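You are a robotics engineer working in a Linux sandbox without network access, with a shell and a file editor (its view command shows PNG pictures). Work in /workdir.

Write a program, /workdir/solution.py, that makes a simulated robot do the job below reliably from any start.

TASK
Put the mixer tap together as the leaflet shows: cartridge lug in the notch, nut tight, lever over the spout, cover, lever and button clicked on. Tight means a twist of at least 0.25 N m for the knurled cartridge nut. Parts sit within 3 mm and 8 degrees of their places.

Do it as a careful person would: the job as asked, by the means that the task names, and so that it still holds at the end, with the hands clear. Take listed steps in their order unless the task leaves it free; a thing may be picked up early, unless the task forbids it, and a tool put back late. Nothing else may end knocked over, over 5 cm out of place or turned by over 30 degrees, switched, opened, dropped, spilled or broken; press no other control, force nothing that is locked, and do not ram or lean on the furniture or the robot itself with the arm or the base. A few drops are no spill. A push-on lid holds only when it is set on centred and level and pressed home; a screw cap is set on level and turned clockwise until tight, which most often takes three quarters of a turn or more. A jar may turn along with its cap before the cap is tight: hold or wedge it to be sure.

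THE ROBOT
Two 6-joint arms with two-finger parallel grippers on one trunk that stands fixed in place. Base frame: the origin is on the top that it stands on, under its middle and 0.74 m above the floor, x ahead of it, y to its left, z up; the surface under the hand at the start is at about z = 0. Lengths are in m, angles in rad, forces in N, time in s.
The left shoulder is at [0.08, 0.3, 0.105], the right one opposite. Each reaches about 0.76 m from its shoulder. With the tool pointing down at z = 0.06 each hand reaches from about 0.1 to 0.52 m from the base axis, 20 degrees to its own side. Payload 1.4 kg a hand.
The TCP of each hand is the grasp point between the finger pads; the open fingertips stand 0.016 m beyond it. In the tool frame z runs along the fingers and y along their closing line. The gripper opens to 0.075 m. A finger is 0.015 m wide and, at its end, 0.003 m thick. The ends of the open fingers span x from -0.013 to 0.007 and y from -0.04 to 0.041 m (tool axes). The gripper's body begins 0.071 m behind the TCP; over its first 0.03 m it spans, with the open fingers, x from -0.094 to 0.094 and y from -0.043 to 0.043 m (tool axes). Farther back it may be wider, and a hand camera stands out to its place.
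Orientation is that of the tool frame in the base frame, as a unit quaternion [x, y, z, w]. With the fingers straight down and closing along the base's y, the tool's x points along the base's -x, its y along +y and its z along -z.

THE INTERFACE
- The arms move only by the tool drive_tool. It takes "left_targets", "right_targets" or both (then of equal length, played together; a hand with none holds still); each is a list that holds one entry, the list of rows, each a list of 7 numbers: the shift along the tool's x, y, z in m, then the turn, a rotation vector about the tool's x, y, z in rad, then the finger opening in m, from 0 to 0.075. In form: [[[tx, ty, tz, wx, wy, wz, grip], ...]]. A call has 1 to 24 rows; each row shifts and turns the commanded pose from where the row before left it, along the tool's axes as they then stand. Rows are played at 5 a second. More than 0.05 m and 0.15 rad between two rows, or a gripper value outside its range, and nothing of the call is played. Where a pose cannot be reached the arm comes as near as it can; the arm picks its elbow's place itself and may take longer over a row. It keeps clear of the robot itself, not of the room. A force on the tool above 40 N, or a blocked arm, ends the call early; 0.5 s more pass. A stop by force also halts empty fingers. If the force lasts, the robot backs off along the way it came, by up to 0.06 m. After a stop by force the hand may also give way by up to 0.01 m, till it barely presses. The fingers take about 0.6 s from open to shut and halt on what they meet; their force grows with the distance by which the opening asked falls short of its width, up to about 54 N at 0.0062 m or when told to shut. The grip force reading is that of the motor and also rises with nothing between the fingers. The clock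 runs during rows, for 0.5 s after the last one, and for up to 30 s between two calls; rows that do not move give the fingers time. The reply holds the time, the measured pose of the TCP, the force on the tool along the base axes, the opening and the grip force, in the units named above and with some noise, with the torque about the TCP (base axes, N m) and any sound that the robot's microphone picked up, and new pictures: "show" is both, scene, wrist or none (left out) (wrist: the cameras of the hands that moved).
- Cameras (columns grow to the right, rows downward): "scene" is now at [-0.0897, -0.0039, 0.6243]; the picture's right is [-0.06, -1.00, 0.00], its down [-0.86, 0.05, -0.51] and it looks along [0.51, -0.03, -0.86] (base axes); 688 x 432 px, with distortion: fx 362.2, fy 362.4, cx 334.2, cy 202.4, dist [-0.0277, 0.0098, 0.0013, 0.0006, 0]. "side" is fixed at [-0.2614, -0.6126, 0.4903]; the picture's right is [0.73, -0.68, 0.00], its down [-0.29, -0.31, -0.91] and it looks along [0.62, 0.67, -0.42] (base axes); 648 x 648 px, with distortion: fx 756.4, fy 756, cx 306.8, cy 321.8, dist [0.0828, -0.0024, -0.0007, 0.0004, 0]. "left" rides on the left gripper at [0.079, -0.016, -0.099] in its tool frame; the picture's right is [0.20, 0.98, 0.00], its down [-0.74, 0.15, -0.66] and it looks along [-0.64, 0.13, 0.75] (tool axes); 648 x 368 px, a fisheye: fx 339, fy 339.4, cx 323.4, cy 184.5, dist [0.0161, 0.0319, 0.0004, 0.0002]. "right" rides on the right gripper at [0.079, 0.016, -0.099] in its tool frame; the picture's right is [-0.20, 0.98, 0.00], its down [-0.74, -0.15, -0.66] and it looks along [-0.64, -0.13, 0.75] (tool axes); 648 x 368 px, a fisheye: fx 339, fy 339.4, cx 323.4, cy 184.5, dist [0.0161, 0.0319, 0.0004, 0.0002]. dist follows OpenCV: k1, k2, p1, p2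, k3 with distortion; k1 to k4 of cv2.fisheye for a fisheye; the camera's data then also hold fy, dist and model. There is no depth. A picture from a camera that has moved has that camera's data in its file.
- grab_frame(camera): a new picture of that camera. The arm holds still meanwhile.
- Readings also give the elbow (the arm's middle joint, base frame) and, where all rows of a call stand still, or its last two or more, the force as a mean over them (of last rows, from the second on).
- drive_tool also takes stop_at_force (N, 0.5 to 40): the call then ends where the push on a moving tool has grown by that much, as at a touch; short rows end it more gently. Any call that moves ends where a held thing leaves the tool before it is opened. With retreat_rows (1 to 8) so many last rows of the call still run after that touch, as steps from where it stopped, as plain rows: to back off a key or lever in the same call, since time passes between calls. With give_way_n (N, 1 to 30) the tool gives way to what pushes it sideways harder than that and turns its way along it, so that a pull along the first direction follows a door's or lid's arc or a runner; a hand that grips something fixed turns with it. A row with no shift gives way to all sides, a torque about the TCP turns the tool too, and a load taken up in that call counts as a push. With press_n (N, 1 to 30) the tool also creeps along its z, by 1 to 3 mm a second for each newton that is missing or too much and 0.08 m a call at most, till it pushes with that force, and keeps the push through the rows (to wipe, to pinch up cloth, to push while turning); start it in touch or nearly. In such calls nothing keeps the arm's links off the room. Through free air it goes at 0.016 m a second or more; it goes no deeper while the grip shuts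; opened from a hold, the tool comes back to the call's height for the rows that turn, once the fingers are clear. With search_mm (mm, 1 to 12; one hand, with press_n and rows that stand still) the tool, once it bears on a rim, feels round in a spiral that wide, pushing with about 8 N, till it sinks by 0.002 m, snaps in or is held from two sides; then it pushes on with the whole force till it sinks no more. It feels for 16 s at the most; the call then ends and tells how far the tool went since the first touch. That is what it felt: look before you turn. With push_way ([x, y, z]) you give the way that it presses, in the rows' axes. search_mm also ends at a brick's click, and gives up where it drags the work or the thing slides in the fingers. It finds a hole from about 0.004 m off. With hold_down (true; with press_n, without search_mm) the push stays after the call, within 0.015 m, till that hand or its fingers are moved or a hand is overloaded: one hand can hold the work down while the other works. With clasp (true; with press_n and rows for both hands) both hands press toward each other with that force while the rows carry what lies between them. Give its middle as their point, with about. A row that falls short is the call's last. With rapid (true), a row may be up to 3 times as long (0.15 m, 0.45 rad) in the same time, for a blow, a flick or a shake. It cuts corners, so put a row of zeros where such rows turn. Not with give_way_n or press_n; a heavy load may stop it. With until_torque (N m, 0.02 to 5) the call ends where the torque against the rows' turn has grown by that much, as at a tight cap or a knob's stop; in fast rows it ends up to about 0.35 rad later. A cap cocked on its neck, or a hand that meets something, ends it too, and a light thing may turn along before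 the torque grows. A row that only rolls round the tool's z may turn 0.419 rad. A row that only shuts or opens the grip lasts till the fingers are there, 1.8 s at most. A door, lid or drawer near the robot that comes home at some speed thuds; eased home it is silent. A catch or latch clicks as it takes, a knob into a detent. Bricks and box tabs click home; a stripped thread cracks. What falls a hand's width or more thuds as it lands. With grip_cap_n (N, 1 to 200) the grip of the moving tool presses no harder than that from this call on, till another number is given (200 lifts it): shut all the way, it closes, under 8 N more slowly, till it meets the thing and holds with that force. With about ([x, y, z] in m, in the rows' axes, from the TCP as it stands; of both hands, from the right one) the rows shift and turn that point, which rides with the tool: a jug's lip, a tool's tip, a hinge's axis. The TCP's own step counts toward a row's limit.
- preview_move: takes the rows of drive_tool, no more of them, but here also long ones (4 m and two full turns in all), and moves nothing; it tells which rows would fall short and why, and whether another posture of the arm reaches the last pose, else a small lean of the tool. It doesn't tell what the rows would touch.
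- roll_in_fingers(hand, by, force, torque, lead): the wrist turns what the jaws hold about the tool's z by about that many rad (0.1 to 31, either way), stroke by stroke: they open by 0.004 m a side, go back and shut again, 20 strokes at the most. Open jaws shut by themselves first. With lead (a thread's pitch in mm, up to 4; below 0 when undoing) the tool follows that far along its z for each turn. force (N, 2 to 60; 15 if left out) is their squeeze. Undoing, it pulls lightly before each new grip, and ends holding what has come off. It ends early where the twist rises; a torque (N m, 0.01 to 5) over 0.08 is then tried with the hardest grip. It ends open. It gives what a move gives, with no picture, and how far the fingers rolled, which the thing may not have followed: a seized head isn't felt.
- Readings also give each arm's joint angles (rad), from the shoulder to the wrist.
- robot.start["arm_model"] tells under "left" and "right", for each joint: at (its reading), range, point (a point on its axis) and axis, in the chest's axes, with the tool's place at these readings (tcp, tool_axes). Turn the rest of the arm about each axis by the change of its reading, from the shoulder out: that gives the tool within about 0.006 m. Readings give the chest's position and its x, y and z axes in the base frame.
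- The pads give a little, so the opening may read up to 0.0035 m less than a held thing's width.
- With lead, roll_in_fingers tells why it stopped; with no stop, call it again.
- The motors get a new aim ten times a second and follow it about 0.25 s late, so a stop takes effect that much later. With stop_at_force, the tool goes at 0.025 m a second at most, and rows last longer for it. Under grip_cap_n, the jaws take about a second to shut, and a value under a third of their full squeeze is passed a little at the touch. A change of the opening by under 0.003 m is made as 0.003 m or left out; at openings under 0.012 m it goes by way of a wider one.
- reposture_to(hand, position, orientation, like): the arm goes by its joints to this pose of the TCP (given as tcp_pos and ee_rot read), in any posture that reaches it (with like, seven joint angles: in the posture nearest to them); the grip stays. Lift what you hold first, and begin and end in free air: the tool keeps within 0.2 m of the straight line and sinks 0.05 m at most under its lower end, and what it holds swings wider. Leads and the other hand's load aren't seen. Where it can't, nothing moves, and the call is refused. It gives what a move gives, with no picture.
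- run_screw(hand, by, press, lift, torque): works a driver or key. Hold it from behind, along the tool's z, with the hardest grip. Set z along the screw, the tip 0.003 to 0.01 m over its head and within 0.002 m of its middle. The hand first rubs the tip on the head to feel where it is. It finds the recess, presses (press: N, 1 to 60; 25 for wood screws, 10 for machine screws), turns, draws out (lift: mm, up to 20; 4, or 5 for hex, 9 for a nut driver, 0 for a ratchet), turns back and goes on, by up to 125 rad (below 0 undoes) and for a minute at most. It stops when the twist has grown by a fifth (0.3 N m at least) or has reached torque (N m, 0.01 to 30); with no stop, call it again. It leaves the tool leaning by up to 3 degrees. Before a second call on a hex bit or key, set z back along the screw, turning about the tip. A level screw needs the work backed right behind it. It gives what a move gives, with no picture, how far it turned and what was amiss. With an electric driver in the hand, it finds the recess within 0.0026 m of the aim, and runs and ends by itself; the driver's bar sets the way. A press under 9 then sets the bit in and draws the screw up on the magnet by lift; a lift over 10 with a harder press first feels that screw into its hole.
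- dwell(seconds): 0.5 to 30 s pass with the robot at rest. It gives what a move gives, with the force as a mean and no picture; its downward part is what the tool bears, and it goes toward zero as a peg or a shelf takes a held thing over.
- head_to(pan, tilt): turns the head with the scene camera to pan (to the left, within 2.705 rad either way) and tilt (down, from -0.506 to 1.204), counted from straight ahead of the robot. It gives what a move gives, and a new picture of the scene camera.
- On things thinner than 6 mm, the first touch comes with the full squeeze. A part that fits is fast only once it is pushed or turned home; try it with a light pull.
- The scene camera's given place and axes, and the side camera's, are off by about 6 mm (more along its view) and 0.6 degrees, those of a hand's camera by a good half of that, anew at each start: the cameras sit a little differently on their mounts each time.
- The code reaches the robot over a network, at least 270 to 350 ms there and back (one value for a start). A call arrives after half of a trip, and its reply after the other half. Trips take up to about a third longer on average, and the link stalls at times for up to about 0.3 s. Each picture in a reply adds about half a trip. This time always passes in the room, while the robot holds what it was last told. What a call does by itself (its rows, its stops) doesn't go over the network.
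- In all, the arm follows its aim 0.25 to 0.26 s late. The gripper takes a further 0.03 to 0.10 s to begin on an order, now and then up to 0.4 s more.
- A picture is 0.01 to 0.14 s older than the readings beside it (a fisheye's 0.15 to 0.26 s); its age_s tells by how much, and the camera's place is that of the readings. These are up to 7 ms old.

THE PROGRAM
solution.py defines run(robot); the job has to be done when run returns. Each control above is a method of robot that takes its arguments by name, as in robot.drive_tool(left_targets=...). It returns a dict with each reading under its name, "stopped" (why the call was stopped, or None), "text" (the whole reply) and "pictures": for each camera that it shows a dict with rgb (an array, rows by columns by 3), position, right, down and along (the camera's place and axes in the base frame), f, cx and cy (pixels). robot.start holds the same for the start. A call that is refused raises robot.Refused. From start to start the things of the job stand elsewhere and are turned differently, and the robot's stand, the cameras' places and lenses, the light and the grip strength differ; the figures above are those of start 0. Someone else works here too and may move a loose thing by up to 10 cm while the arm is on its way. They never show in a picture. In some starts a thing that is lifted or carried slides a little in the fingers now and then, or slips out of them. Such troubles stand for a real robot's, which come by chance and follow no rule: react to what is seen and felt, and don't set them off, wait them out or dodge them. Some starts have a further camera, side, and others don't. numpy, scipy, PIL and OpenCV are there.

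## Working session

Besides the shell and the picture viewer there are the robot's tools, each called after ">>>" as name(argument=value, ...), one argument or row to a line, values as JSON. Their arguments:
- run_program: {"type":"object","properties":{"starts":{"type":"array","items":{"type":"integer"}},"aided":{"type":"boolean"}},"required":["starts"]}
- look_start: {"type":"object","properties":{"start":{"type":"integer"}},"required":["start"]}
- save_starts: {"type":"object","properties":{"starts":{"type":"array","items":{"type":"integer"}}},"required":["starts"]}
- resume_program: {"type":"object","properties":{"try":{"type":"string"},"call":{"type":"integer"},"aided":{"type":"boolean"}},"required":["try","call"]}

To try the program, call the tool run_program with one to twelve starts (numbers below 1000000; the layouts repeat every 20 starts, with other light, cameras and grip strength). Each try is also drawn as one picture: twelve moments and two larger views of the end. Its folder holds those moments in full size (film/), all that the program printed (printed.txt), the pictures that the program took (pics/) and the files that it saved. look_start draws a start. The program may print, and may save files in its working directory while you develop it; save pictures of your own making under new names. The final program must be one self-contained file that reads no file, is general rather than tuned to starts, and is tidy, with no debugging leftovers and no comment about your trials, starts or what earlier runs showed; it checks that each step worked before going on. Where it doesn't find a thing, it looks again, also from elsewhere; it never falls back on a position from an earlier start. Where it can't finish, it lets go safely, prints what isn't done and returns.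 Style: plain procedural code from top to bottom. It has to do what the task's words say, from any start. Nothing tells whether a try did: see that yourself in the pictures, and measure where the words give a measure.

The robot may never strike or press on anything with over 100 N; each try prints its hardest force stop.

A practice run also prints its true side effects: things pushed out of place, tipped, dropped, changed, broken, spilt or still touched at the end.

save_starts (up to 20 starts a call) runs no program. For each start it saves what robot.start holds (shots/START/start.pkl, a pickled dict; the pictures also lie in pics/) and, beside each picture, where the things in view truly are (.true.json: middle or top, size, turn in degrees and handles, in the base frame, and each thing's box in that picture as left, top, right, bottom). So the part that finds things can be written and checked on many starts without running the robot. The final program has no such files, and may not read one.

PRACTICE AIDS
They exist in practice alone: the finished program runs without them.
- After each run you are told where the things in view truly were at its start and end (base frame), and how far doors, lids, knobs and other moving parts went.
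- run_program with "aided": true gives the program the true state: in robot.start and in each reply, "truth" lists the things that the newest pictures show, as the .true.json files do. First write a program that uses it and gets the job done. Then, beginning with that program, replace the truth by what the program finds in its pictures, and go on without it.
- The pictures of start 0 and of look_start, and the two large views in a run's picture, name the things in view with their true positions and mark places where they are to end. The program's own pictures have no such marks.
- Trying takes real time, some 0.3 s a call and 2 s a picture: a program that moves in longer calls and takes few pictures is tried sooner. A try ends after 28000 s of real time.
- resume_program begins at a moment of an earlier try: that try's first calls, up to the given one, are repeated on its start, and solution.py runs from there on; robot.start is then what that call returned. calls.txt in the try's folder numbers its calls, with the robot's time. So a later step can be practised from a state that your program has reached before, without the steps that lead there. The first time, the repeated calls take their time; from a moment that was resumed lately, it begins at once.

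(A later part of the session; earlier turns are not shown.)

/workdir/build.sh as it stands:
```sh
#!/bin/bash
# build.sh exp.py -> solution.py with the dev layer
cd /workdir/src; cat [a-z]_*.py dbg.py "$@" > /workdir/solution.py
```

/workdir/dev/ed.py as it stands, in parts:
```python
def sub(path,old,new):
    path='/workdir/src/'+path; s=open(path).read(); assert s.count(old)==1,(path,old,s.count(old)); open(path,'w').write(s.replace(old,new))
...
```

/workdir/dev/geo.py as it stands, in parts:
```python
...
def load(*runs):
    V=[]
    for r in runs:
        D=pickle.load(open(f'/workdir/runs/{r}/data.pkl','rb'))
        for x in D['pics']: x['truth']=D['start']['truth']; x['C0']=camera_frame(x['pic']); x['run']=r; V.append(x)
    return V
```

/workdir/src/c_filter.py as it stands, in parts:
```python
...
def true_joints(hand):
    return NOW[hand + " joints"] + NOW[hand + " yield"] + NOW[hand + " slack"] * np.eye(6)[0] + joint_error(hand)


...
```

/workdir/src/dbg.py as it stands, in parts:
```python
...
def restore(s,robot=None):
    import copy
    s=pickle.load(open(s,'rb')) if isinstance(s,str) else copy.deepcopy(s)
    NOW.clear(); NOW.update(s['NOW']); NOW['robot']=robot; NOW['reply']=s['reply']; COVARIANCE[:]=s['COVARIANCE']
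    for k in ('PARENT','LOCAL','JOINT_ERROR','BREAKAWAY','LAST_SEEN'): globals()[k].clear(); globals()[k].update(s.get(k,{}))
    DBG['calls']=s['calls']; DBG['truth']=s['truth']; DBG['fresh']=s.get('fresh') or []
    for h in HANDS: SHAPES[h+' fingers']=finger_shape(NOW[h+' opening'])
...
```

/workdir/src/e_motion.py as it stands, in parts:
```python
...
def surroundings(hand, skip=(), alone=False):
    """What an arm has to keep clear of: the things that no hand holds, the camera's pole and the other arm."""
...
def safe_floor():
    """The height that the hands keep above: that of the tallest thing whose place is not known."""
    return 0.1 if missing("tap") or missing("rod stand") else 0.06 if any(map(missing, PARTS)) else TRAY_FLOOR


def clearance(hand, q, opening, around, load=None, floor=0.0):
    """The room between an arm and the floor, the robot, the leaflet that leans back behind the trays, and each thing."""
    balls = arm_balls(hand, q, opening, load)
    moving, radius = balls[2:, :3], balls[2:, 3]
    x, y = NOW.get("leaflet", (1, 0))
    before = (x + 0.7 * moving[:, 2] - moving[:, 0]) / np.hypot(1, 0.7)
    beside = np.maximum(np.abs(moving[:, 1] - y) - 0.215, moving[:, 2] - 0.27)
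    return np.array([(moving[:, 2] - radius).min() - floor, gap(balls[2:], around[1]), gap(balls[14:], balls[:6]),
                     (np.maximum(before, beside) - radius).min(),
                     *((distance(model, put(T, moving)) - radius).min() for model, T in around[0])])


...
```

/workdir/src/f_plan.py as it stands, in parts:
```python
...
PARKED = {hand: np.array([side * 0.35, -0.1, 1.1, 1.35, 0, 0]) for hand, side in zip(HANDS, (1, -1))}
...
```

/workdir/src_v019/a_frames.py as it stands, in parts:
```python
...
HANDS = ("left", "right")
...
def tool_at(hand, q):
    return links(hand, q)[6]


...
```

>>> run_program(
  starts=[0,2,3,16],
  aided=true,
)

```text
start 0: the program ran to its end; ended at 19 s after 9 calls; force stops 0; side effects: none; picture: runs/020_start0/film.png
truly, at the start (base frame, m): tap body middle [0.25, -0.007, 0.056], turned -28.0 degrees; seal plate middle [0.185, 0.185, 0.011], turned -90.0 degrees; tap cartridge middle [0.26, 0.253, 0.034], turned -180.0 degrees; waste rod middle [0.36, -0.305, 0.053], turned -90.0 degrees; knurled cartridge nut middle [0.35, 0.19, 0.017], turned -90.0 degrees; dome cover middle [0.345, -0.22, 0.024], turned -90.0 degrees; tap lever middle [0.217, -0.225, 0.021], turned -90.0 degrees; lever button middle [0.21, -0.305, 0.011], turned -90.0 degrees; green lever tray middle [0.27, -0.26, 0.02], turned -90.0 degrees; green cartridge tray middle [0.27, 0.22, 0.006], turned -90.0 degrees; mixer tap leaflet middle [0.517, -0.02, 0.133], turned -90.0 degrees
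truly, at the end (base frame, m): tap body middle [0.25, -0.007, 0.056], turned -28.0 degrees; seal plate middle [0.185, 0.185, 0.011], turned -90.0 degrees; tap cartridge middle [0.26, 0.253, 0.034], turned -180.0 degrees; waste rod middle [0.36, -0.305, 0.053], turned -90.0 degrees; knurled cartridge nut middle [0.35, 0.19, 0.017], turned -90.0 degrees; dome cover middle [0.345, -0.22, 0.024], turned -90.0 degrees; tap lever middle [0.217, -0.225, 0.021], turned -90.0 degrees; lever button middle [0.21, -0.305, 0.011], turned -90.0 degrees; green lever tray middle [0.27, -0.26, 0.02], turned -90.0 degrees; mixer tap leaflet middle [0.517, -0.02, 0.133], turned -90.0 degrees; green cartridge tray middle [0.27, 0.22, 0.006], turned -90.0 degrees
c1 TROUBLE calibrate the right arm finds no free way
c2 TROUBLE calibrate the right arm finds no free way
c3 TROUBLE calibrate the right arm finds no free way
c4 TROUBLE calibrate the right arm finds no free way
c5 TROUBLE calibrate the right arm finds no free way
c6 TROUBLE calibrate the right arm finds no free way
c7 TROUBLE calibrate the right arm finds no free way
c8 TROUBLE calibrate the right arm finds no free way
Not done: seal, cartridge, nut, cover, lever, button, rod, since the right arm finds no free way.
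c9 TROUBLE clear_hands the right arm finds no free way
c9 TROUBLE clear_hands the right arm finds no free way
c9 TROUBLE clear_hands the right arm finds no free way
c9 TROUBLE clear_hands the right arm finds no free way
c9 TROUBLE clear_hands the right arm finds no free way
c9 TROUBLE clear_hands the right arm finds no free way
c9 TROUBLE clear_hands the right arm finds no free way
c9 TROUBLE clear_hands the right arm finds no free way
The hands are not clear, since the right arm finds no free way.
c9 == end: sim 18s real 49s cpu 18s pics 8

start 2: the program ran to its end; ended at 11 s after 8 calls; force stops 0; side effects: none; picture: runs/020_start2/film.png
truly, at the start (base frame, m): tap body middle [0.286, -0.004, 0.056], turned -74.0 degrees; seal plate middle [0.235, 0.185, 0.011], turned -90.0 degrees; tap cartridge middle [0.31, 0.253, 0.034], turned -180.0 degrees; waste rod middle [0.41, -0.305, 0.053], turned -90.0 degrees; knurled cartridge nut middle [0.4, 0.19, 0.017], turned -90.0 degrees; dome cover middle [0.395, -0.22, 0.024], turned -90.0 degrees; tap lever middle [0.267, -0.225, 0.021], turned -90.0 degrees; lever button middle [0.26, -0.305, 0.011], turned -90.0 degrees; green lever tray middle [0.32, -0.26, 0.02], turned -90.0 degrees; green cartridge tray middle [0.32, 0.22, 0.006], turned -90.0 degrees; mixer tap leaflet middle [0.572, -0.006, 0.133], turned -90.0 degrees; blue bulb tray middle [0.52, -0.524, -0.184], turned -90.0 degrees
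truly, at the end (base frame, m): tap body middle [0.286, -0.004, 0.056], turned -74.0 degrees; seal plate middle [0.235, 0.185, 0.011], turned -90.0 degrees; tap cartridge middle [0.31, 0.253, 0.034], turned -180.0 degrees; waste rod middle [0.41, -0.305, 0.053], turned -90.0 degrees; knurled cartridge nut middle [0.4, 0.19, 0.017], turned -90.0 degrees; dome cover middle [0.395, -0.22, 0.024], turned -90.0 degrees; tap lever middle [0.267, -0.225, 0.021], turned -90.0 degrees; lever button middle [0.26, -0.305, 0.011], turned -90.0 degrees; green lever tray middle [0.32, -0.26, 0.02], turned -90.0 degrees; green cartridge tray middle [0.32, 0.22, 0.006], turned -90.0 degrees; mixer tap leaflet middle [0.572, -0.006, 0.133], turned -90.0 degrees; blue bulb tray middle [0.52, -0.524, -0.184], turned -90.0 degrees
c1 TROUBLE calibrate the right arm finds no free way
c2 TROUBLE calibrate the right arm finds no free way
c3 TROUBLE calibrate the right arm finds no free way
c4 TROUBLE calibrate the right arm finds no free way
c5 TROUBLE calibrate the right arm finds no free way
c6 TROUBLE calibrate the right arm finds no free way
c7 TROUBLE calibrate the right arm finds no free way
c8 TROUBLE calibrate the right arm finds no free way
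Not done: seal, cartridge, nut, cover, lever, button, rod, since the right arm finds no free way.
c8 TROUBLE clear_hands the left arm finds no free way
c8 TROUBLE clear_hands the left arm finds no free way
c8 TROUBLE clear_hands the left arm finds no free way
c8 TROUBLE clear_hands the left arm finds no free way
c8 TROUBLE clear_hands the left arm finds no free way
c8 TROUBLE clear_hands the left arm finds no free way
c8 TROUBLE clear_hands the left arm finds no free way
c8 TROUBLE clear_hands the left arm finds no free way
The hands are not clear, since the left arm finds no free way.
c8 == end: sim 0s real 41s cpu 18s pics 8

start 3: the program ran to its end; ended at 19 s after 9 calls; force stops 0; side effects: none; picture: runs/020_start3/film.png
truly, at the start (base frame, m): tap body middle [0.27, -0.02, 0.056], turned 105.0 degrees; seal plate middle [0.185, 0.185, 0.011], turned -90.0 degrees; tap cartridge middle [0.26, 0.253, 0.034], turned -180.0 degrees; waste rod middle [0.36, -0.305, 0.053], turned -90.0 degrees; knurled cartridge nut middle [0.35, 0.19, 0.017], turned -90.0 degrees; dome cover middle [0.345, -0.22, 0.024], turned -90.0 degrees; tap lever middle [0.217, -0.225, 0.021], turned -90.0 degrees; lever button middle [0.21, -0.305, 0.011], turned -90.0 degrees; green lever tray middle [0.27, -0.26, 0.02], turned -90.0 degrees; green cartridge tray middle [0.27, 0.22, 0.006], turned -90.0 degrees; mixer tap leaflet middle [0.517, -0.02, 0.133], turned -90.0 degrees
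truly, at the end (base frame, m): tap body middle [0.27, -0.02, 0.056], turned 105.0 degrees; seal plate middle [0.185, 0.185, 0.011], turned -90.0 degrees; tap cartridge middle [0.26, 0.253, 0.034], turned -180.0 degrees; waste rod middle [0.36, -0.305, 0.053], turned -90.0 degrees; knurled cartridge nut middle [0.35, 0.19, 0.017], turned -90.0 degrees; dome cover middle [0.345, -0.22, 0.024], turned -90.0 degrees; tap lever middle [0.217, -0.225, 0.021], turned -90.0 degrees; lever button middle [0.21, -0.305, 0.011], turned -90.0 degrees; green lever tray middle [0.27, -0.26, 0.02], turned -90.0 degrees; mixer tap leaflet middle [0.517, -0.02, 0.133], turned -90.0 degrees; green cartridge tray middle [0.27, 0.22, 0.006], turned -90.0 degrees
c1 TROUBLE calibrate the right arm finds no free way
c2 TROUBLE calibrate the right arm finds no free way
c3 TROUBLE calibrate the right arm finds no free way
c4 TROUBLE calibrate the right arm finds no free way
c5 TROUBLE calibrate the right arm finds no free way
c6 TROUBLE calibrate the right arm finds no free way
c7 TROUBLE calibrate the right arm finds no free way
c8 TROUBLE calibrate the right arm finds no free way
Not done: seal, cartridge, nut, cover, lever, button, rod, since the right arm finds no free way.
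c9 TROUBLE clear_hands the right arm finds no free way
c9 TROUBLE clear_hands the right arm finds no free way
c9 TROUBLE clear_hands the right arm finds no free way
c9 TROUBLE clear_hands the right arm finds no free way
c9 TROUBLE clear_hands the right arm finds no free way
c9 TROUBLE clear_hands the right arm finds no free way
c9 TROUBLE clear_hands the right arm finds no free way
c9 TROUBLE clear_hands the right arm finds no free way
The hands are not clear, since the right arm finds no free way.
c9 == end: sim 18s real 51s cpu 19s pics 8

start 16: the program ran to its end; ended at 19 s after 9 calls; force stops 0; side effects: none; picture: runs/020_start16/film.png
truly, at the start (base frame, m): tap body middle [0.26, -0.147, 0.056], turned -80.0 degrees; seal plate middle [0.185, 0.085, 0.011], turned -90.0 degrees; tap cartridge middle [0.26, 0.153, 0.034], turned -180.0 degrees; waste rod middle [0.36, -0.405, 0.053], turned -90.0 degrees; knurled cartridge nut middle [0.35, 0.09, 0.017], turned -90.0 degrees; dome cover middle [0.345, -0.32, 0.024], turned -90.0 degrees; tap lever middle [0.217, -0.325, 0.021], turned -90.0 degrees; lever button middle [0.21, -0.405, 0.011], turned -90.0 degrees; green lever tray middle [0.27, -0.36, 0.02], turned -90.0 degrees; mixer tap leaflet middle [0.517, -0.12, 0.133], turned -90.0 degrees; green cartridge tray middle [0.27, 0.12, 0.006], turned -90.0 degrees
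truly, at the end (base frame, m): tap body middle [0.26, -0.147, 0.056], turned -80.0 degrees; seal plate middle [0.185, 0.085, 0.011], turned -90.0 degrees; tap cartridge middle [0.26, 0.153, 0.034], turned -180.0 degrees; waste rod middle [0.36, -0.405, 0.053], turned -90.0 degrees; knurled cartridge nut middle [0.35, 0.09, 0.017], turned -90.0 degrees; dome cover middle [0.345, -0.32, 0.024], turned -90.0 degrees; tap lever middle [0.217, -0.325, 0.021], turned -90.0 degrees; lever button middle [0.21, -0.405, 0.011], turned -90.0 degrees; green lever tray middle [0.27, -0.36, 0.02], turned -90.0 degrees; mixer tap leaflet middle [0.517, -0.12, 0.133], turned -90.0 degrees; green cartridge tray middle [0.27, 0.12, 0.006], turned -90.0 degrees
c1 TROUBLE calibrate the right arm finds no free way
c2 TROUBLE calibrate the right arm finds no free way
c3 TROUBLE calibrate the right arm finds no free way
c4 TROUBLE calibrate the right arm finds no free way
c5 TROUBLE calibrate the right arm finds no free way
c6 TROUBLE calibrate the right arm finds no free way
c7 TROUBLE calibrate the right arm finds no free way
c8 TROUBLE calibrate the right arm finds no free way
Not done: seal, cartridge, nut, cover, lever, button, rod, since the right arm finds no free way.
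c9 TROUBLE clear_hands the right arm finds no free way
c9 TROUBLE clear_hands the right arm finds no free way
c9 TROUBLE clear_hands the right arm finds no free way
c9 TROUBLE clear_hands the right arm finds no free way
c9 TROUBLE clear_hands the right arm finds no free way
c9 TROUBLE clear_hands the right arm finds no free way
c9 TROUBLE clear_hands the right arm finds no free way
c9 TROUBLE clear_hands the right arm finds no free way
The hands are not clear, since the right arm finds no free way.
c9 == end: sim 19s real 52s cpu 18s pics 8
```

```bash
cd /workdir && cat dev/env.py && cat runs/020_start0/log.txt | head -20 && cat > dev/t1.py <<'E'
exec(open("/workdir/dev/env.py").read())
import pickle
s=pickle.load(open('/workdir/runs/020_start0/cp_9.pkl','rb')); restore(s)
for hand in HANDS:
    start=true_joints(hand); goal=PARKED[hand]; ar=surroundings(hand); fl=safe_floor()
    print(hand,start,goal,fl,tool_at(hand,goal)[:3,3])
    for q in np.linspace(start,goal,10): print((clearance(hand,q,0.075,ar,None,fl)*1000).round(0)[:6])
E
python3 dev/t1.py
```

```text
import glob,sys
sys.path.insert(0,'/workdir/dev')
exec(''.join(open(f).read() for f in sorted(glob.glob('/workdir/src/[a-z]_*.py')))+open('/workdir/src/dbg.py').read())
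from sheet import tile
DBG['save']=False
class Fake:
    Refused=KeyError
    def __init__(s,n):
        import json
        s.start=pickle.load(open(f'/workdir/shots/{n}/start.pkl','rb'))
        s.start['truth']=[t for c in('left','right','side','scene') for t in json.load(open(f'/workdir/shots/{n}/pics/000_{c}.true.json'))['things']]
def fresh(n):
    NOW.clear(); COVARIANCE[:]=0; PARENT.clear(); LOCAL.clear(); LAST_SEEN.clear(); DBG['truth']={}
    for k in JOINT_ERROR: JOINT_ERROR[k][:]=0
    r=Spy(Fake(n)); begin(r); return r
c0 == calibrate(): sim 0s real 0s cpu 0s pics 0
c0 calibrate
c1   found left tray [0.264, 0.22, 0.0] yaw -0 tilt 0  e[-6.4 -0.3  0. ] t0/0
c1   found right tray [0.267, -0.256, 0.0] yaw 180 tilt 0  e[-3.5  3.7  0. ] t0/0
c1   found tap [0.257, 0.016, -0.0] yaw -118 tilt 0  e[-4.7  1.8 -0.1] y0 t0/0
c1   pic 0 scene 3.2s: 
c1   TROUBLE calibrate the right arm finds no free way
c1 back_off
c1 == calibrate(): sim 0s real 10s cpu 5s pics 1
c1 calibrate
c2   pic 1 scene 0.1s: left tr 0.83/95|right t 0.83/83|tap 0.73/313
c2   TROUBLE calibrate the right arm finds no free way
c2 back_off
c2 == calibrate(): sim 0s real 16s cpu 6s pics 2
c2 calibrate
c3   pic 2 scene 0.1s: left tr 0.83/95|right t 0.83/83|tap 0.74/313
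c3   TROUBLE calibrate the right arm finds no free way
c3 back_off
c3 == calibrate(): sim 0s real 19s cpu 7s pics 3
c3 calibrate
left [ 0.35 -0.11  1.11  1.36 -0.01  0.  ] [ 0.35 -0.1   1.1   1.35  0.    0.  ] 0.1 [0.34 0.41 0.35]
[ 13. 211. 116. 234. 174. 952.]
[ 13. 211. 116. 234. 174. 952.]
[ 13. 211. 116. 234. 174. 952.]
[ 13. 211. 116. 233. 174. 952.]
[ 13. 211. 116. 233. 174. 952.]
[ 13. 211. 117. 233. 174. 952.]
[ 13. 211. 117. 233. 174. 952.]
[ 13. 211. 117. 232. 174. 952.]
[ 13. 212. 117. 232. 174. 952.]
[ 13. 212. 117. 232. 174. 952.]
right [ 0.01  0.46  1.29  1.42  0.02 -0.02] [-0.35 -0.1   1.1   1.35  0.    0.  ] 0.1 [ 0.34 -0.41  0.35]
[  4. 213.  95.  36. 157. 952.]
[ 10. 214.  98.  54. 161. 952.]
[ 11. 215. 100.  74. 160. 952.]
[ 12. 215. 102.  97. 158. 952.]
[ 13. 215. 105. 119. 159. 952.]
[ 13. 215. 107. 138. 174. 952.]
[ 14. 215. 110. 158. 188. 952.]
[ 14. 214. 112. 181. 202. 952.]
[ 14. 213. 115. 206. 212. 952.]
[ 13. 212. 117. 232. 213. 952.]
```

```bash
cd /workdir && cat dev/ed.py && python3 - <<'E'
exec(open('/workdir/dev/ed.py').read())
sub('e_motion.py','np.array([(moving[:, 2] - radius).min() - floor,','np.array([(balls[7:, 2] - balls[7:, 3]).min() - floor,')
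E
python3 dev/t1.py | tail -11; ./build.sh
```

```text
def sub(path,old,new):
    path='/workdir/src/'+path; s=open(path).read(); assert s.count(old)==1,(path,old,s.count(old)); open(path,'w').write(s.replace(old,new))
def span(path,start,end,new):
    path='/workdir/src/'+path; s=open(path).read(); a=s.index(start); b=s.index(end,a) if end else len(s); open(path,'w').write(s[:a]+new+s[b:])
right [ 0.01  0.46  1.29  1.42  0.02 -0.02] [-0.35 -0.1   1.1   1.35  0.    0.  ] 0.1 [ 0.34 -0.41  0.35]
[  4. 213.  95.  36. 157. 952.]
[ 28. 214.  98.  54. 161. 952.]
[ 53. 215. 100.  74. 160. 952.]
[ 79. 215. 102.  97. 158. 952.]
[105. 215. 105. 119. 159. 952.]
[132. 215. 107. 138. 174. 952.]
[158. 215. 110. 158. 188. 952.]
[185. 214. 112. 181. 202. 952.]
[211. 213. 115. 206. 212. 952.]
[236. 212. 117. 232. 213. 952.]
```

>>> run_program(
  starts=[0,2,3,16],
  aided=true,
)

```text
start 0: the program ran to its end; ended at 766 s after 453 calls; force stops 0; side effects: none; picture: runs/021_start0/film.png
truly, at the start (base frame, m): tap body middle [0.25, -0.007, 0.056], turned -28.0 degrees; seal plate middle [0.185, 0.185, 0.011], turned -90.0 degrees; tap cartridge middle [0.26, 0.253, 0.034], turned -180.0 degrees; waste rod middle [0.36, -0.305, 0.053], turned -90.0 degrees; knurled cartridge nut middle [0.35, 0.19, 0.017], turned -90.0 degrees; dome cover middle [0.345, -0.22, 0.024], turned -90.0 degrees; tap lever middle [0.217, -0.225, 0.021], turned -90.0 degrees; lever button middle [0.21, -0.305, 0.011], turned -90.0 degrees; green lever tray middle [0.27, -0.26, 0.02], turned -90.0 degrees; green cartridge tray middle [0.27, 0.22, 0.006], turned -90.0 degrees; mixer tap leaflet middle [0.517, -0.02, 0.133], turned -90.0 degrees
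truly, at the end (base frame, m): tap body middle [0.25, -0.007, 0.056], turned -28.0 degrees; seal plate middle [0.261, 0.015, 0.09], turned -146.0 degrees; tap cartridge middle [0.262, 0.016, 0.125], turned -28.0 degrees; waste rod middle [0.282, 0.052, 0.083], turned 28.0 degrees; knurled cartridge nut middle [0.261, 0.014, 0.116], turned -40.0 degrees; dome cover middle [0.261, 0.014, 0.119], turned 59.0 degrees; tap lever middle [0.246, -0.014, 0.154], turned -28.0 degrees; lever button middle [0.261, 0.015, 0.169], turned 14.0 degrees; green lever tray middle [0.27, -0.26, 0.02], turned -90.0 degrees; green cartridge tray middle [0.27, 0.22, 0.006], turned -90.0 degrees
c281 nut turns 2.99 twist 0.67
c453 == end: sim 766s real 1244s cpu 42s pics 73

start 2: the program ran to its end; ended at 679 s after 388 calls; force stops 0; side effects: none; picture: runs/021_start2/film.png
truly, at the start (base frame, m): tap body middle [0.286, -0.004, 0.056], turned -74.0 degrees; seal plate middle [0.235, 0.185, 0.011], turned -90.0 degrees; tap cartridge middle [0.31, 0.253, 0.034], turned -180.0 degrees; waste rod middle [0.41, -0.305, 0.053], turned -90.0 degrees; knurled cartridge nut middle [0.4, 0.19, 0.017], turned -90.0 degrees; dome cover middle [0.395, -0.22, 0.024], turned -90.0 degrees; tap lever middle [0.267, -0.225, 0.021], turned -90.0 degrees; lever button middle [0.26, -0.305, 0.011], turned -90.0 degrees; green lever tray middle [0.32, -0.26, 0.02], turned -90.0 degrees; green cartridge tray middle [0.32, 0.22, 0.006], turned -90.0 degrees; mixer tap leaflet middle [0.572, -0.006, 0.133], turned -90.0 degrees; blue bulb tray middle [0.52, -0.524, -0.184], turned -90.0 degrees
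truly, at the end (base frame, m): tap body middle [0.286, -0.004, 0.056], turned -74.0 degrees; seal plate middle [0.309, 0.002, 0.09], turned -146.0 degrees; tap cartridge middle [0.311, 0.003, 0.125], turned -73.0 degrees; waste rod middle [0.351, 0.014, 0.083], turned -18.0 degrees; knurled cartridge nut middle [0.309, 0.002, 0.116], turned -17.0 degrees; dome cover middle [0.309, 0.002, 0.119], turned 22.0 degrees; tap lever middle [0.279, -0.009, 0.154], turned -69.0 degrees; lever button middle [0.309, 0.002, 0.169], turned -77.0 degrees; green lever tray middle [0.32, -0.26, 0.02], turned -90.0 degrees; green cartridge tray middle [0.32, 0.22, 0.006], turned -90.0 degrees
c215 nut turns 2.97 twist 0.54
c368 SLID rod [0. 0. 0. 0. 0. 0.] 0.00 pic 69
c388 == end: sim 678s real 1067s cpu 42s pics 72

start 3: the program ran to its end; ended at 1102 s after 587 calls; force stops 0; side effects: none; picture: runs/021_start3/film.png
truly, at the start (base frame, m): tap body middle [0.27, -0.02, 0.056], turned 105.0 degrees; seal plate middle [0.185, 0.185, 0.011], turned -90.0 degrees; tap cartridge middle [0.26, 0.253, 0.034], turned -180.0 degrees; waste rod middle [0.36, -0.305, 0.053], turned -90.0 degrees; knurled cartridge nut middle [0.35, 0.19, 0.017], turned -90.0 degrees; dome cover middle [0.345, -0.22, 0.024], turned -90.0 degrees; tap lever middle [0.217, -0.225, 0.021], turned -90.0 degrees; lever button middle [0.21, -0.305, 0.011], turned -90.0 degrees; green lever tray middle [0.27, -0.26, 0.02], turned -90.0 degrees; green cartridge tray middle [0.27, 0.22, 0.006], turned -90.0 degrees; mixer tap leaflet middle [0.517, -0.02, 0.133], turned -90.0 degrees
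truly, at the end (base frame, m): tap body middle [0.27, -0.02, 0.056], turned 105.0 degrees; seal plate middle [0.247, -0.026, 0.09], turned -163.0 degrees; tap cartridge middle [0.245, -0.027, 0.125], turned 104.0 degrees; waste rod middle [0.134, -0.121, 0.005], turned 36.0 degrees; knurled cartridge nut middle [0.247, -0.026, 0.116], turned -16.0 degrees; dome cover middle [0.247, -0.026, 0.119], turned 45.0 degrees; tap lever middle [0.278, -0.018, 0.154], turned 105.0 degrees; lever button middle [0.246, -0.026, 0.169], turned -101.0 degrees; green lever tray middle [0.27, -0.26, 0.02], turned -90.0 degrees; green cartridge tray middle [0.27, 0.22, 0.006], turned -90.0 degrees
c252 nut turns 2.99 twist 0.54
c334 TROUBLE fit_part lever no grip on the lever leads to the tap
c438 SLID rod [-13.4  -2.9   0.9   0.8  -3.2  -1.4] 0.73 pic 75
c440 SLID rod [-3.5 -0.5  1.8  0.1 -1.9 -0.3] 0.72 pic 76
c468 LOSE rod [0.205, -0.037, 0.035] yaw 15 tilt 0 pic 80
c468 TROUBLE fit_part rod the rod is not on the tap
c501 TROUBLE fit_part rod the rod is not to be found
c525 found rod [0.209, -0.037, 0.044] yaw 15 tilt 36  e[75.4 83.7 50.7] t36/87
c535 TROUBLE fit_part rod the fingers missed the rod
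c544 TROUBLE fit_part rod the fingers missed the rod
c553 TROUBLE fit_part rod the fingers missed the rod
c562 TROUBLE fit_part rod the fingers missed the rod
c573 TROUBLE fit_part rod the fingers missed the rod
c586 TROUBLE fit_part rod the fingers missed the rod
Not done: rod, since the fingers missed the rod.
c587 == end: sim 1102s real 1611s cpu 88s pics 117

start 16: the program ran to its end; ended at 748 s after 453 calls; force stops 0; side effects: none; picture: runs/021_start16/film.png
truly, at the start (base frame, m): tap body middle [0.26, -0.147, 0.056], turned -80.0 degrees; seal plate middle [0.185, 0.085, 0.011], turned -90.0 degrees; tap cartridge middle [0.26, 0.153, 0.034], turned -180.0 degrees; waste rod middle [0.36, -0.405, 0.053], turned -90.0 degrees; knurled cartridge nut middle [0.35, 0.09, 0.017], turned -90.0 degrees; dome cover middle [0.345, -0.32, 0.024], turned -90.0 degrees; tap lever middle [0.217, -0.325, 0.021], turned -90.0 degrees; lever button middle [0.21, -0.405, 0.011], turned -90.0 degrees; green lever tray middle [0.27, -0.36, 0.02], turned -90.0 degrees; mixer tap leaflet middle [0.517, -0.12, 0.133], turned -90.0 degrees; green cartridge tray middle [0.27, 0.12, 0.006], turned -90.0 degrees
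truly, at the end (base frame, m): tap body middle [0.304, -0.101, 0.056], turned -81.0 degrees; seal plate middle [0.329, -0.098, 0.09], turned -51.0 degrees; tap cartridge middle [0.329, -0.097, 0.125], turned -85.0 degrees; waste rod middle [0.36, -0.405, 0.053], turned -90.0 degrees; knurled cartridge nut middle [0.328, -0.097, 0.116], turned -60.0 degrees; dome cover middle [0.328, -0.097, 0.119], turned 17.0 degrees; tap lever middle [0.218, -0.325, 0.021], turned -90.0 degrees; lever button middle [0.21, -0.405, 0.011], turned -90.0 degrees; green lever tray middle [0.27, -0.36, 0.02], turned -90.0 degrees; mixer tap leaflet middle [0.517, -0.12, 0.133], turned -90.0 degrees
c8 LOSE tap [0.29, -0.142, 0.0] yaw -169 tilt 0 pic 2
c8 found tap [0.334, -0.097, 0.0] yaw -170 tilt 0  e[6.4 0.7 0. ] y1 t0/0
c335 nut turns 2.98 twist 0.54
c395 ! drive_tool right hand out of reach, approached as far as the arm can: row 1 (row 1: the arm would meet the robot's body; short by 0.021 m and 0.087 rad)
c395 TROUBLE fit_part lever the right arm was stopped (out of reach)
c403 ! drive_tool right hand out of reach, approached as far as the arm can: row 5 (row 5: the arm would meet the robot's body; short by 0.006 m and 0.0 rad)
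c403 TROUBLE fit_part lever the right arm was stopped (out of reach)
c411 ! drive_tool right hand out of reach, approached as far as the arm can: row 4 (row 4: the arm would meet the robot's body; short by 0.008 m and 0.0 rad)
c411 TROUBLE fit_part lever the right arm was stopped (out of reach)
c419 ! drive_tool right hand out of reach, approached as far as the arm can: row 4 (row 4: the arm would meet the robot's body; short by 0.007 m and 0.0 rad)
c419 TROUBLE fit_part lever the right arm was stopped (out of reach)
c427 ! drive_tool right hand out of reach, approached as far as the arm can: row 4 (row 4: the arm would meet the robot's body; short by 0.008 m and 0.0 rad)
c427 TROUBLE fit_part lever the right arm was stopped (out of reach)
c435 ! drive_tool right hand out of reach, approached as far as the arm can: row 4 (row 4: the arm would meet the robot's body; short by 0.006 m and 0.0 rad)
c435 TROUBLE fit_part lever the right arm was stopped (out of reach)
c443 ! drive_tool right hand out of reach, approached as far as the arm can: row 4 (row 4: the arm would meet the robot's body; short by 0.006 m and 0.0 rad)
c443 TROUBLE fit_part lever the right arm was stopped (out of reach)
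c451 ! drive_tool right hand out of reach, approached as far as the arm can: row 4 (row 4: the arm would meet the robot's body; short by 0.006 m and 0.0 rad)
c451 TROUBLE fit_part lever the right arm was stopped (out of reach)
Not done: lever, button, rod, since the right arm was stopped (out of reach).
c453 == end: sim 748s real 1281s cpu 39s pics 67
```

```bash
cd /workdir && grep -n "fit_part('rod" runs/021_start3/log.txt | head -2; awk '/fit_part..rod/{p=1} p' runs/021_start3/log.txt | cut -c1-230 | head -40; echo; awk '/fit_part..lever/{p=1} p' runs/021_start16/log.txt | cut -c1-230 | head -24; cat dev/mont.py
```

```text
263:c424 == fit_part('rod',): sim 723s real 1187s cpu 50s pics 71
287:c468 == fit_part('rod',): sim 807s real 1296s cpu 56s pics 81
c424 == fit_part('rod',): sim 723s real 1187s cpu 50s pics 71
c424 fit_part rod
c425   pic 71 scene 0.2s: left tr 0.80/96|right t 0.81/75|tap 0.73/216|cover 0.69/98|lever 0.74/103|button 0.68/65|rod 0.79/56 e[ 0.  -0.1 -0.2] t0/0
c425   fetch rod
c425     grip rod right lean 25 yaw -51
c427     pic 72 right 0.1s: right t 0.81/17|rod 0.73/56 e[ 0.1 -0.1 -0.3] t0/0
c429     pic 73 right 0.1s: right t 0.83/33|rod 0.72/56 e[ 0.1 -0.1 -0.3] t0/0
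c436     pic 74 right 0.2s: right t 0.81/17|rod 0.68/67 e[ 0.3 -0.2 -0.7] t0/0
c438   SLID rod [-13.4  -2.9   0.9   0.8  -3.2  -1.4] 0.73 pic 75
c438   pic 75 right 0.3s: left tr 0.83/70|right t 0.80/36|tap 0.65/83 e[ 1.3  0.3 -0.2] y-0 t0/0|cover 0.67/86|lever 0.69/31|button 0.74/19|rod 0.73/61 e[12.7  1.9  4.4] t3/1
c438   line_up rod 0.07500000000000001
c440     SLID rod [-3.5 -0.5  1.8  0.1 -1.9 -0.3] 0.72 pic 76
c440     pic 76 right 0.3s: left tr 0.84/79|right t 0.80/38|tap 0.64/133 e[ 1.3  0.3 -0.1] y-0 t0/0|cover 0.64/81|button 0.63/15|rod 0.72/58 e[15.2  3.3  4.3] t2/3
c446   -> rel [-43.7  -0.1  75.2] tilt 0.1 yaw 161.4 F [0.2, 1.1, 1.4] w 0.0128
c446   lower rod
c456   -> rel [-43.1   0.3  57.9] tilt 0.0 yaw 161.2 F [0.1, 0.1, 0.3] w 0.0126
c458   confirm rod right 0.035
c459     pic 77 right 0.3s: left tr 0.83/72|right t 0.82/39|tap 0.65/111|cover 0.66/86|lever 0.73/82|button 0.70/65|rod 0.50/54 e[71.2 83.8 41.8] t0/87
c462     pic 78 right 0.3s: left tr 0.85/64|tap 0.70/137|cover 0.71/93|lever 0.73/85|button 0.72/65|rod 0.32/56 e[71.2 83.9 41.8] t0/87
c465     pic 79 right 0.3s: right t 0.81/52|tap 0.63/160|cover 0.67/81|lever 0.64/106|button 0.75/54|rod 0.42/51 e[71.2 83.9 41.8] t0/87
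c468     pic 80 right 0.3s: left tr 0.84/68|right t 0.73/36|tap 0.69/114|cover 0.66/83|lever 0.61/98|button 0.66/65|rod 0.40/46 e[71.1 83.9 41.8] t0/87
c468     LOSE rod [0.205, -0.037, 0.035] yaw 15 tilt 0 pic 80
c468   TROUBLE fit_part rod the rod is not on the tap
c468 back_off
c468 == fit_part('rod',): sim 807s real 1296s cpu 56s pics 81
c468 fit_part rod
c469   pic 81 scene 0.1s: left tr 0.80/96|right t 0.81/42|tap 0.72/181|cover 0.68/41|lever 0.76/67
c472   pic 82 right 1.0s: left tr 0.84/53|right t 0.80/16|tap 0.63/186|cover 0.67/35|lever 0.73/49|button 0.71/52
c475   pic 83 right 1.0s: left tr 0.81/23|tap 0.64/214|cover 0.68/61|lever 0.75/29
c478   pic 84 right 1.0s: left tr 0.17/15|right t 0.82/22|tap 0.75/88|cover 0.64/53|lever 0.72/100|button 0.74/55
c481   pic 85 left 0.7s: left tr 0.84/77|right t 0.80/19|tap 0.66/204
c485   pic 86 right 1.1s: left tr 0.83/34|right t 0.83/55|tap 0.70/176|cover 0.69/77|lever 0.75/81
c489   pic 87 right 1.0s: left tr 0.80/29|right t 0.78/26|tap 0.71/196|cover 0.72/57|lever 0.75/98|button 0.69/65
c494   pic 88 left 0.7s: left tr 0.71/61|tap 0.65/34
c499   pic 89 right 0.7s: right t 0.81/67|tap 0.48/33
c501   pic 90 right 1.1s: left tr 0.84/44|right t 0.76/29|tap 0.69/205|cover 0.74/92|lever 0.70/105|button 0.76/59
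c501   TROUBLE fit_part rod the rod is not to be found
c501 back_off
c501 == fit_part('rod',): sim 922s real 1412s cpu 69s pics 91
c501 fit_part rod

c387 == fit_part('lever',): sim 652s real 1182s cpu 33s pics 50
c387 fit_part lever
c388   pic 50 scene 0.2s: left tr 0.83/96|right t 0.82/49|tap 0.77/182|cartrid 0.78/34|cover 0.77/109|lever 0.77/123 e[ 1.1 -1.1 -0. ] y-0 t0/0|rod 0.83/46
c388   fetch lever
c388     grip lever right lean 25 yaw 20
c390     pic 51 right 0.2s: right t 0.81/56|tap 0.59/184|cartrid 0.71/16|cover 0.71/86|lever 0.65/108 e[ 1.1 -1.  -0. ] y-0 t0/0|rod 0.78/17
c392     pic 52 right 0.3s: left tr 0.81/14|right t 0.81/52|tap 0.51/120|cartrid 0.76/13|cover 0.76/56|lever 0.70/121 e[ 1.2 -1.  -0. ] y-0 t0/0|button 0.79/64
c395     ! drive_tool right hand out of reach, approached as far as the arm can: row 1 (row 1: the arm would meet the robot's body; short by 0.021 m and 0.087 rad)
c395   TROUBLE fit_part lever the right arm was stopped (out of reach)
c395 back_off
c398 == fit_part('lever',): sim 671s real 1200s cpu 34s pics 53
c398 fit_part lever
c399   pic 53 scene 0.2s: left tr 0.83/96|right t 0.80/42|tap 0.77/172|cartrid 0.82/35|cover 0.76/121|lever 0.81/117 e[ 1.2 -1.  -0. ] y-0 t0/0|button 0.75/65
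c399   fetch lever
c399     grip lever right lean 25 yaw 20
c402     pic 54 right 0.2s: right t 0.83/56|tap 0.60/200|cartrid 0.76/16|cover 0.67/79|lever 0.66/106 e[ 1.2 -0.9 -0. ] y-0 t0/0|rod 0.77/18
c403     ! drive_tool right hand out of reach, approached as far as the arm can: row 5 (row 5: the arm would meet the robot's body; short by 0.006 m and 0.0 rad)
c403   TROUBLE fit_part lever the right arm was stopped (out of reach)
c403 back_off
c406 == fit_part('lever',): sim 682s real 1212s cpu 35s pics 55
c406 fit_part lever
c407   pic 55 scene 0.2s: left tr 0.83/96|right t 0.84/44|tap 0.76/172|cartrid 0.82/36|cover 0.77/121|lever 0.80/125 e[ 1.2 -0.9 -0. ] y-0 t0/0|button 0.75/65
c407   fetch lever
c407     grip lever right lean 25 yaw 20
import sys,cv2,numpy as np
from sheet import tile
run=sys.argv[1]; ks=[int(k) for k in sys.argv[2].split(',')]; ims=[]
for k in ks:
    im=cv2.imread(f'/workdir/runs/{run}/dbg/{k:03d}.jpg'); h,w=im.shape[:2]; im=im[h-552:,w//2-300:w//2+300] if h==552 else im[:552,w//2-300:w//2+300]
    im=cv2.resize(im,(480,442),interpolation=cv2.INTER_AREA); cv2.putText(im,str(k),(5,20),0,0.7,(0,255,255),2); ims.append(im)
cv2.imwrite('/workdir/pics/m.png',tile(ims,3))
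```

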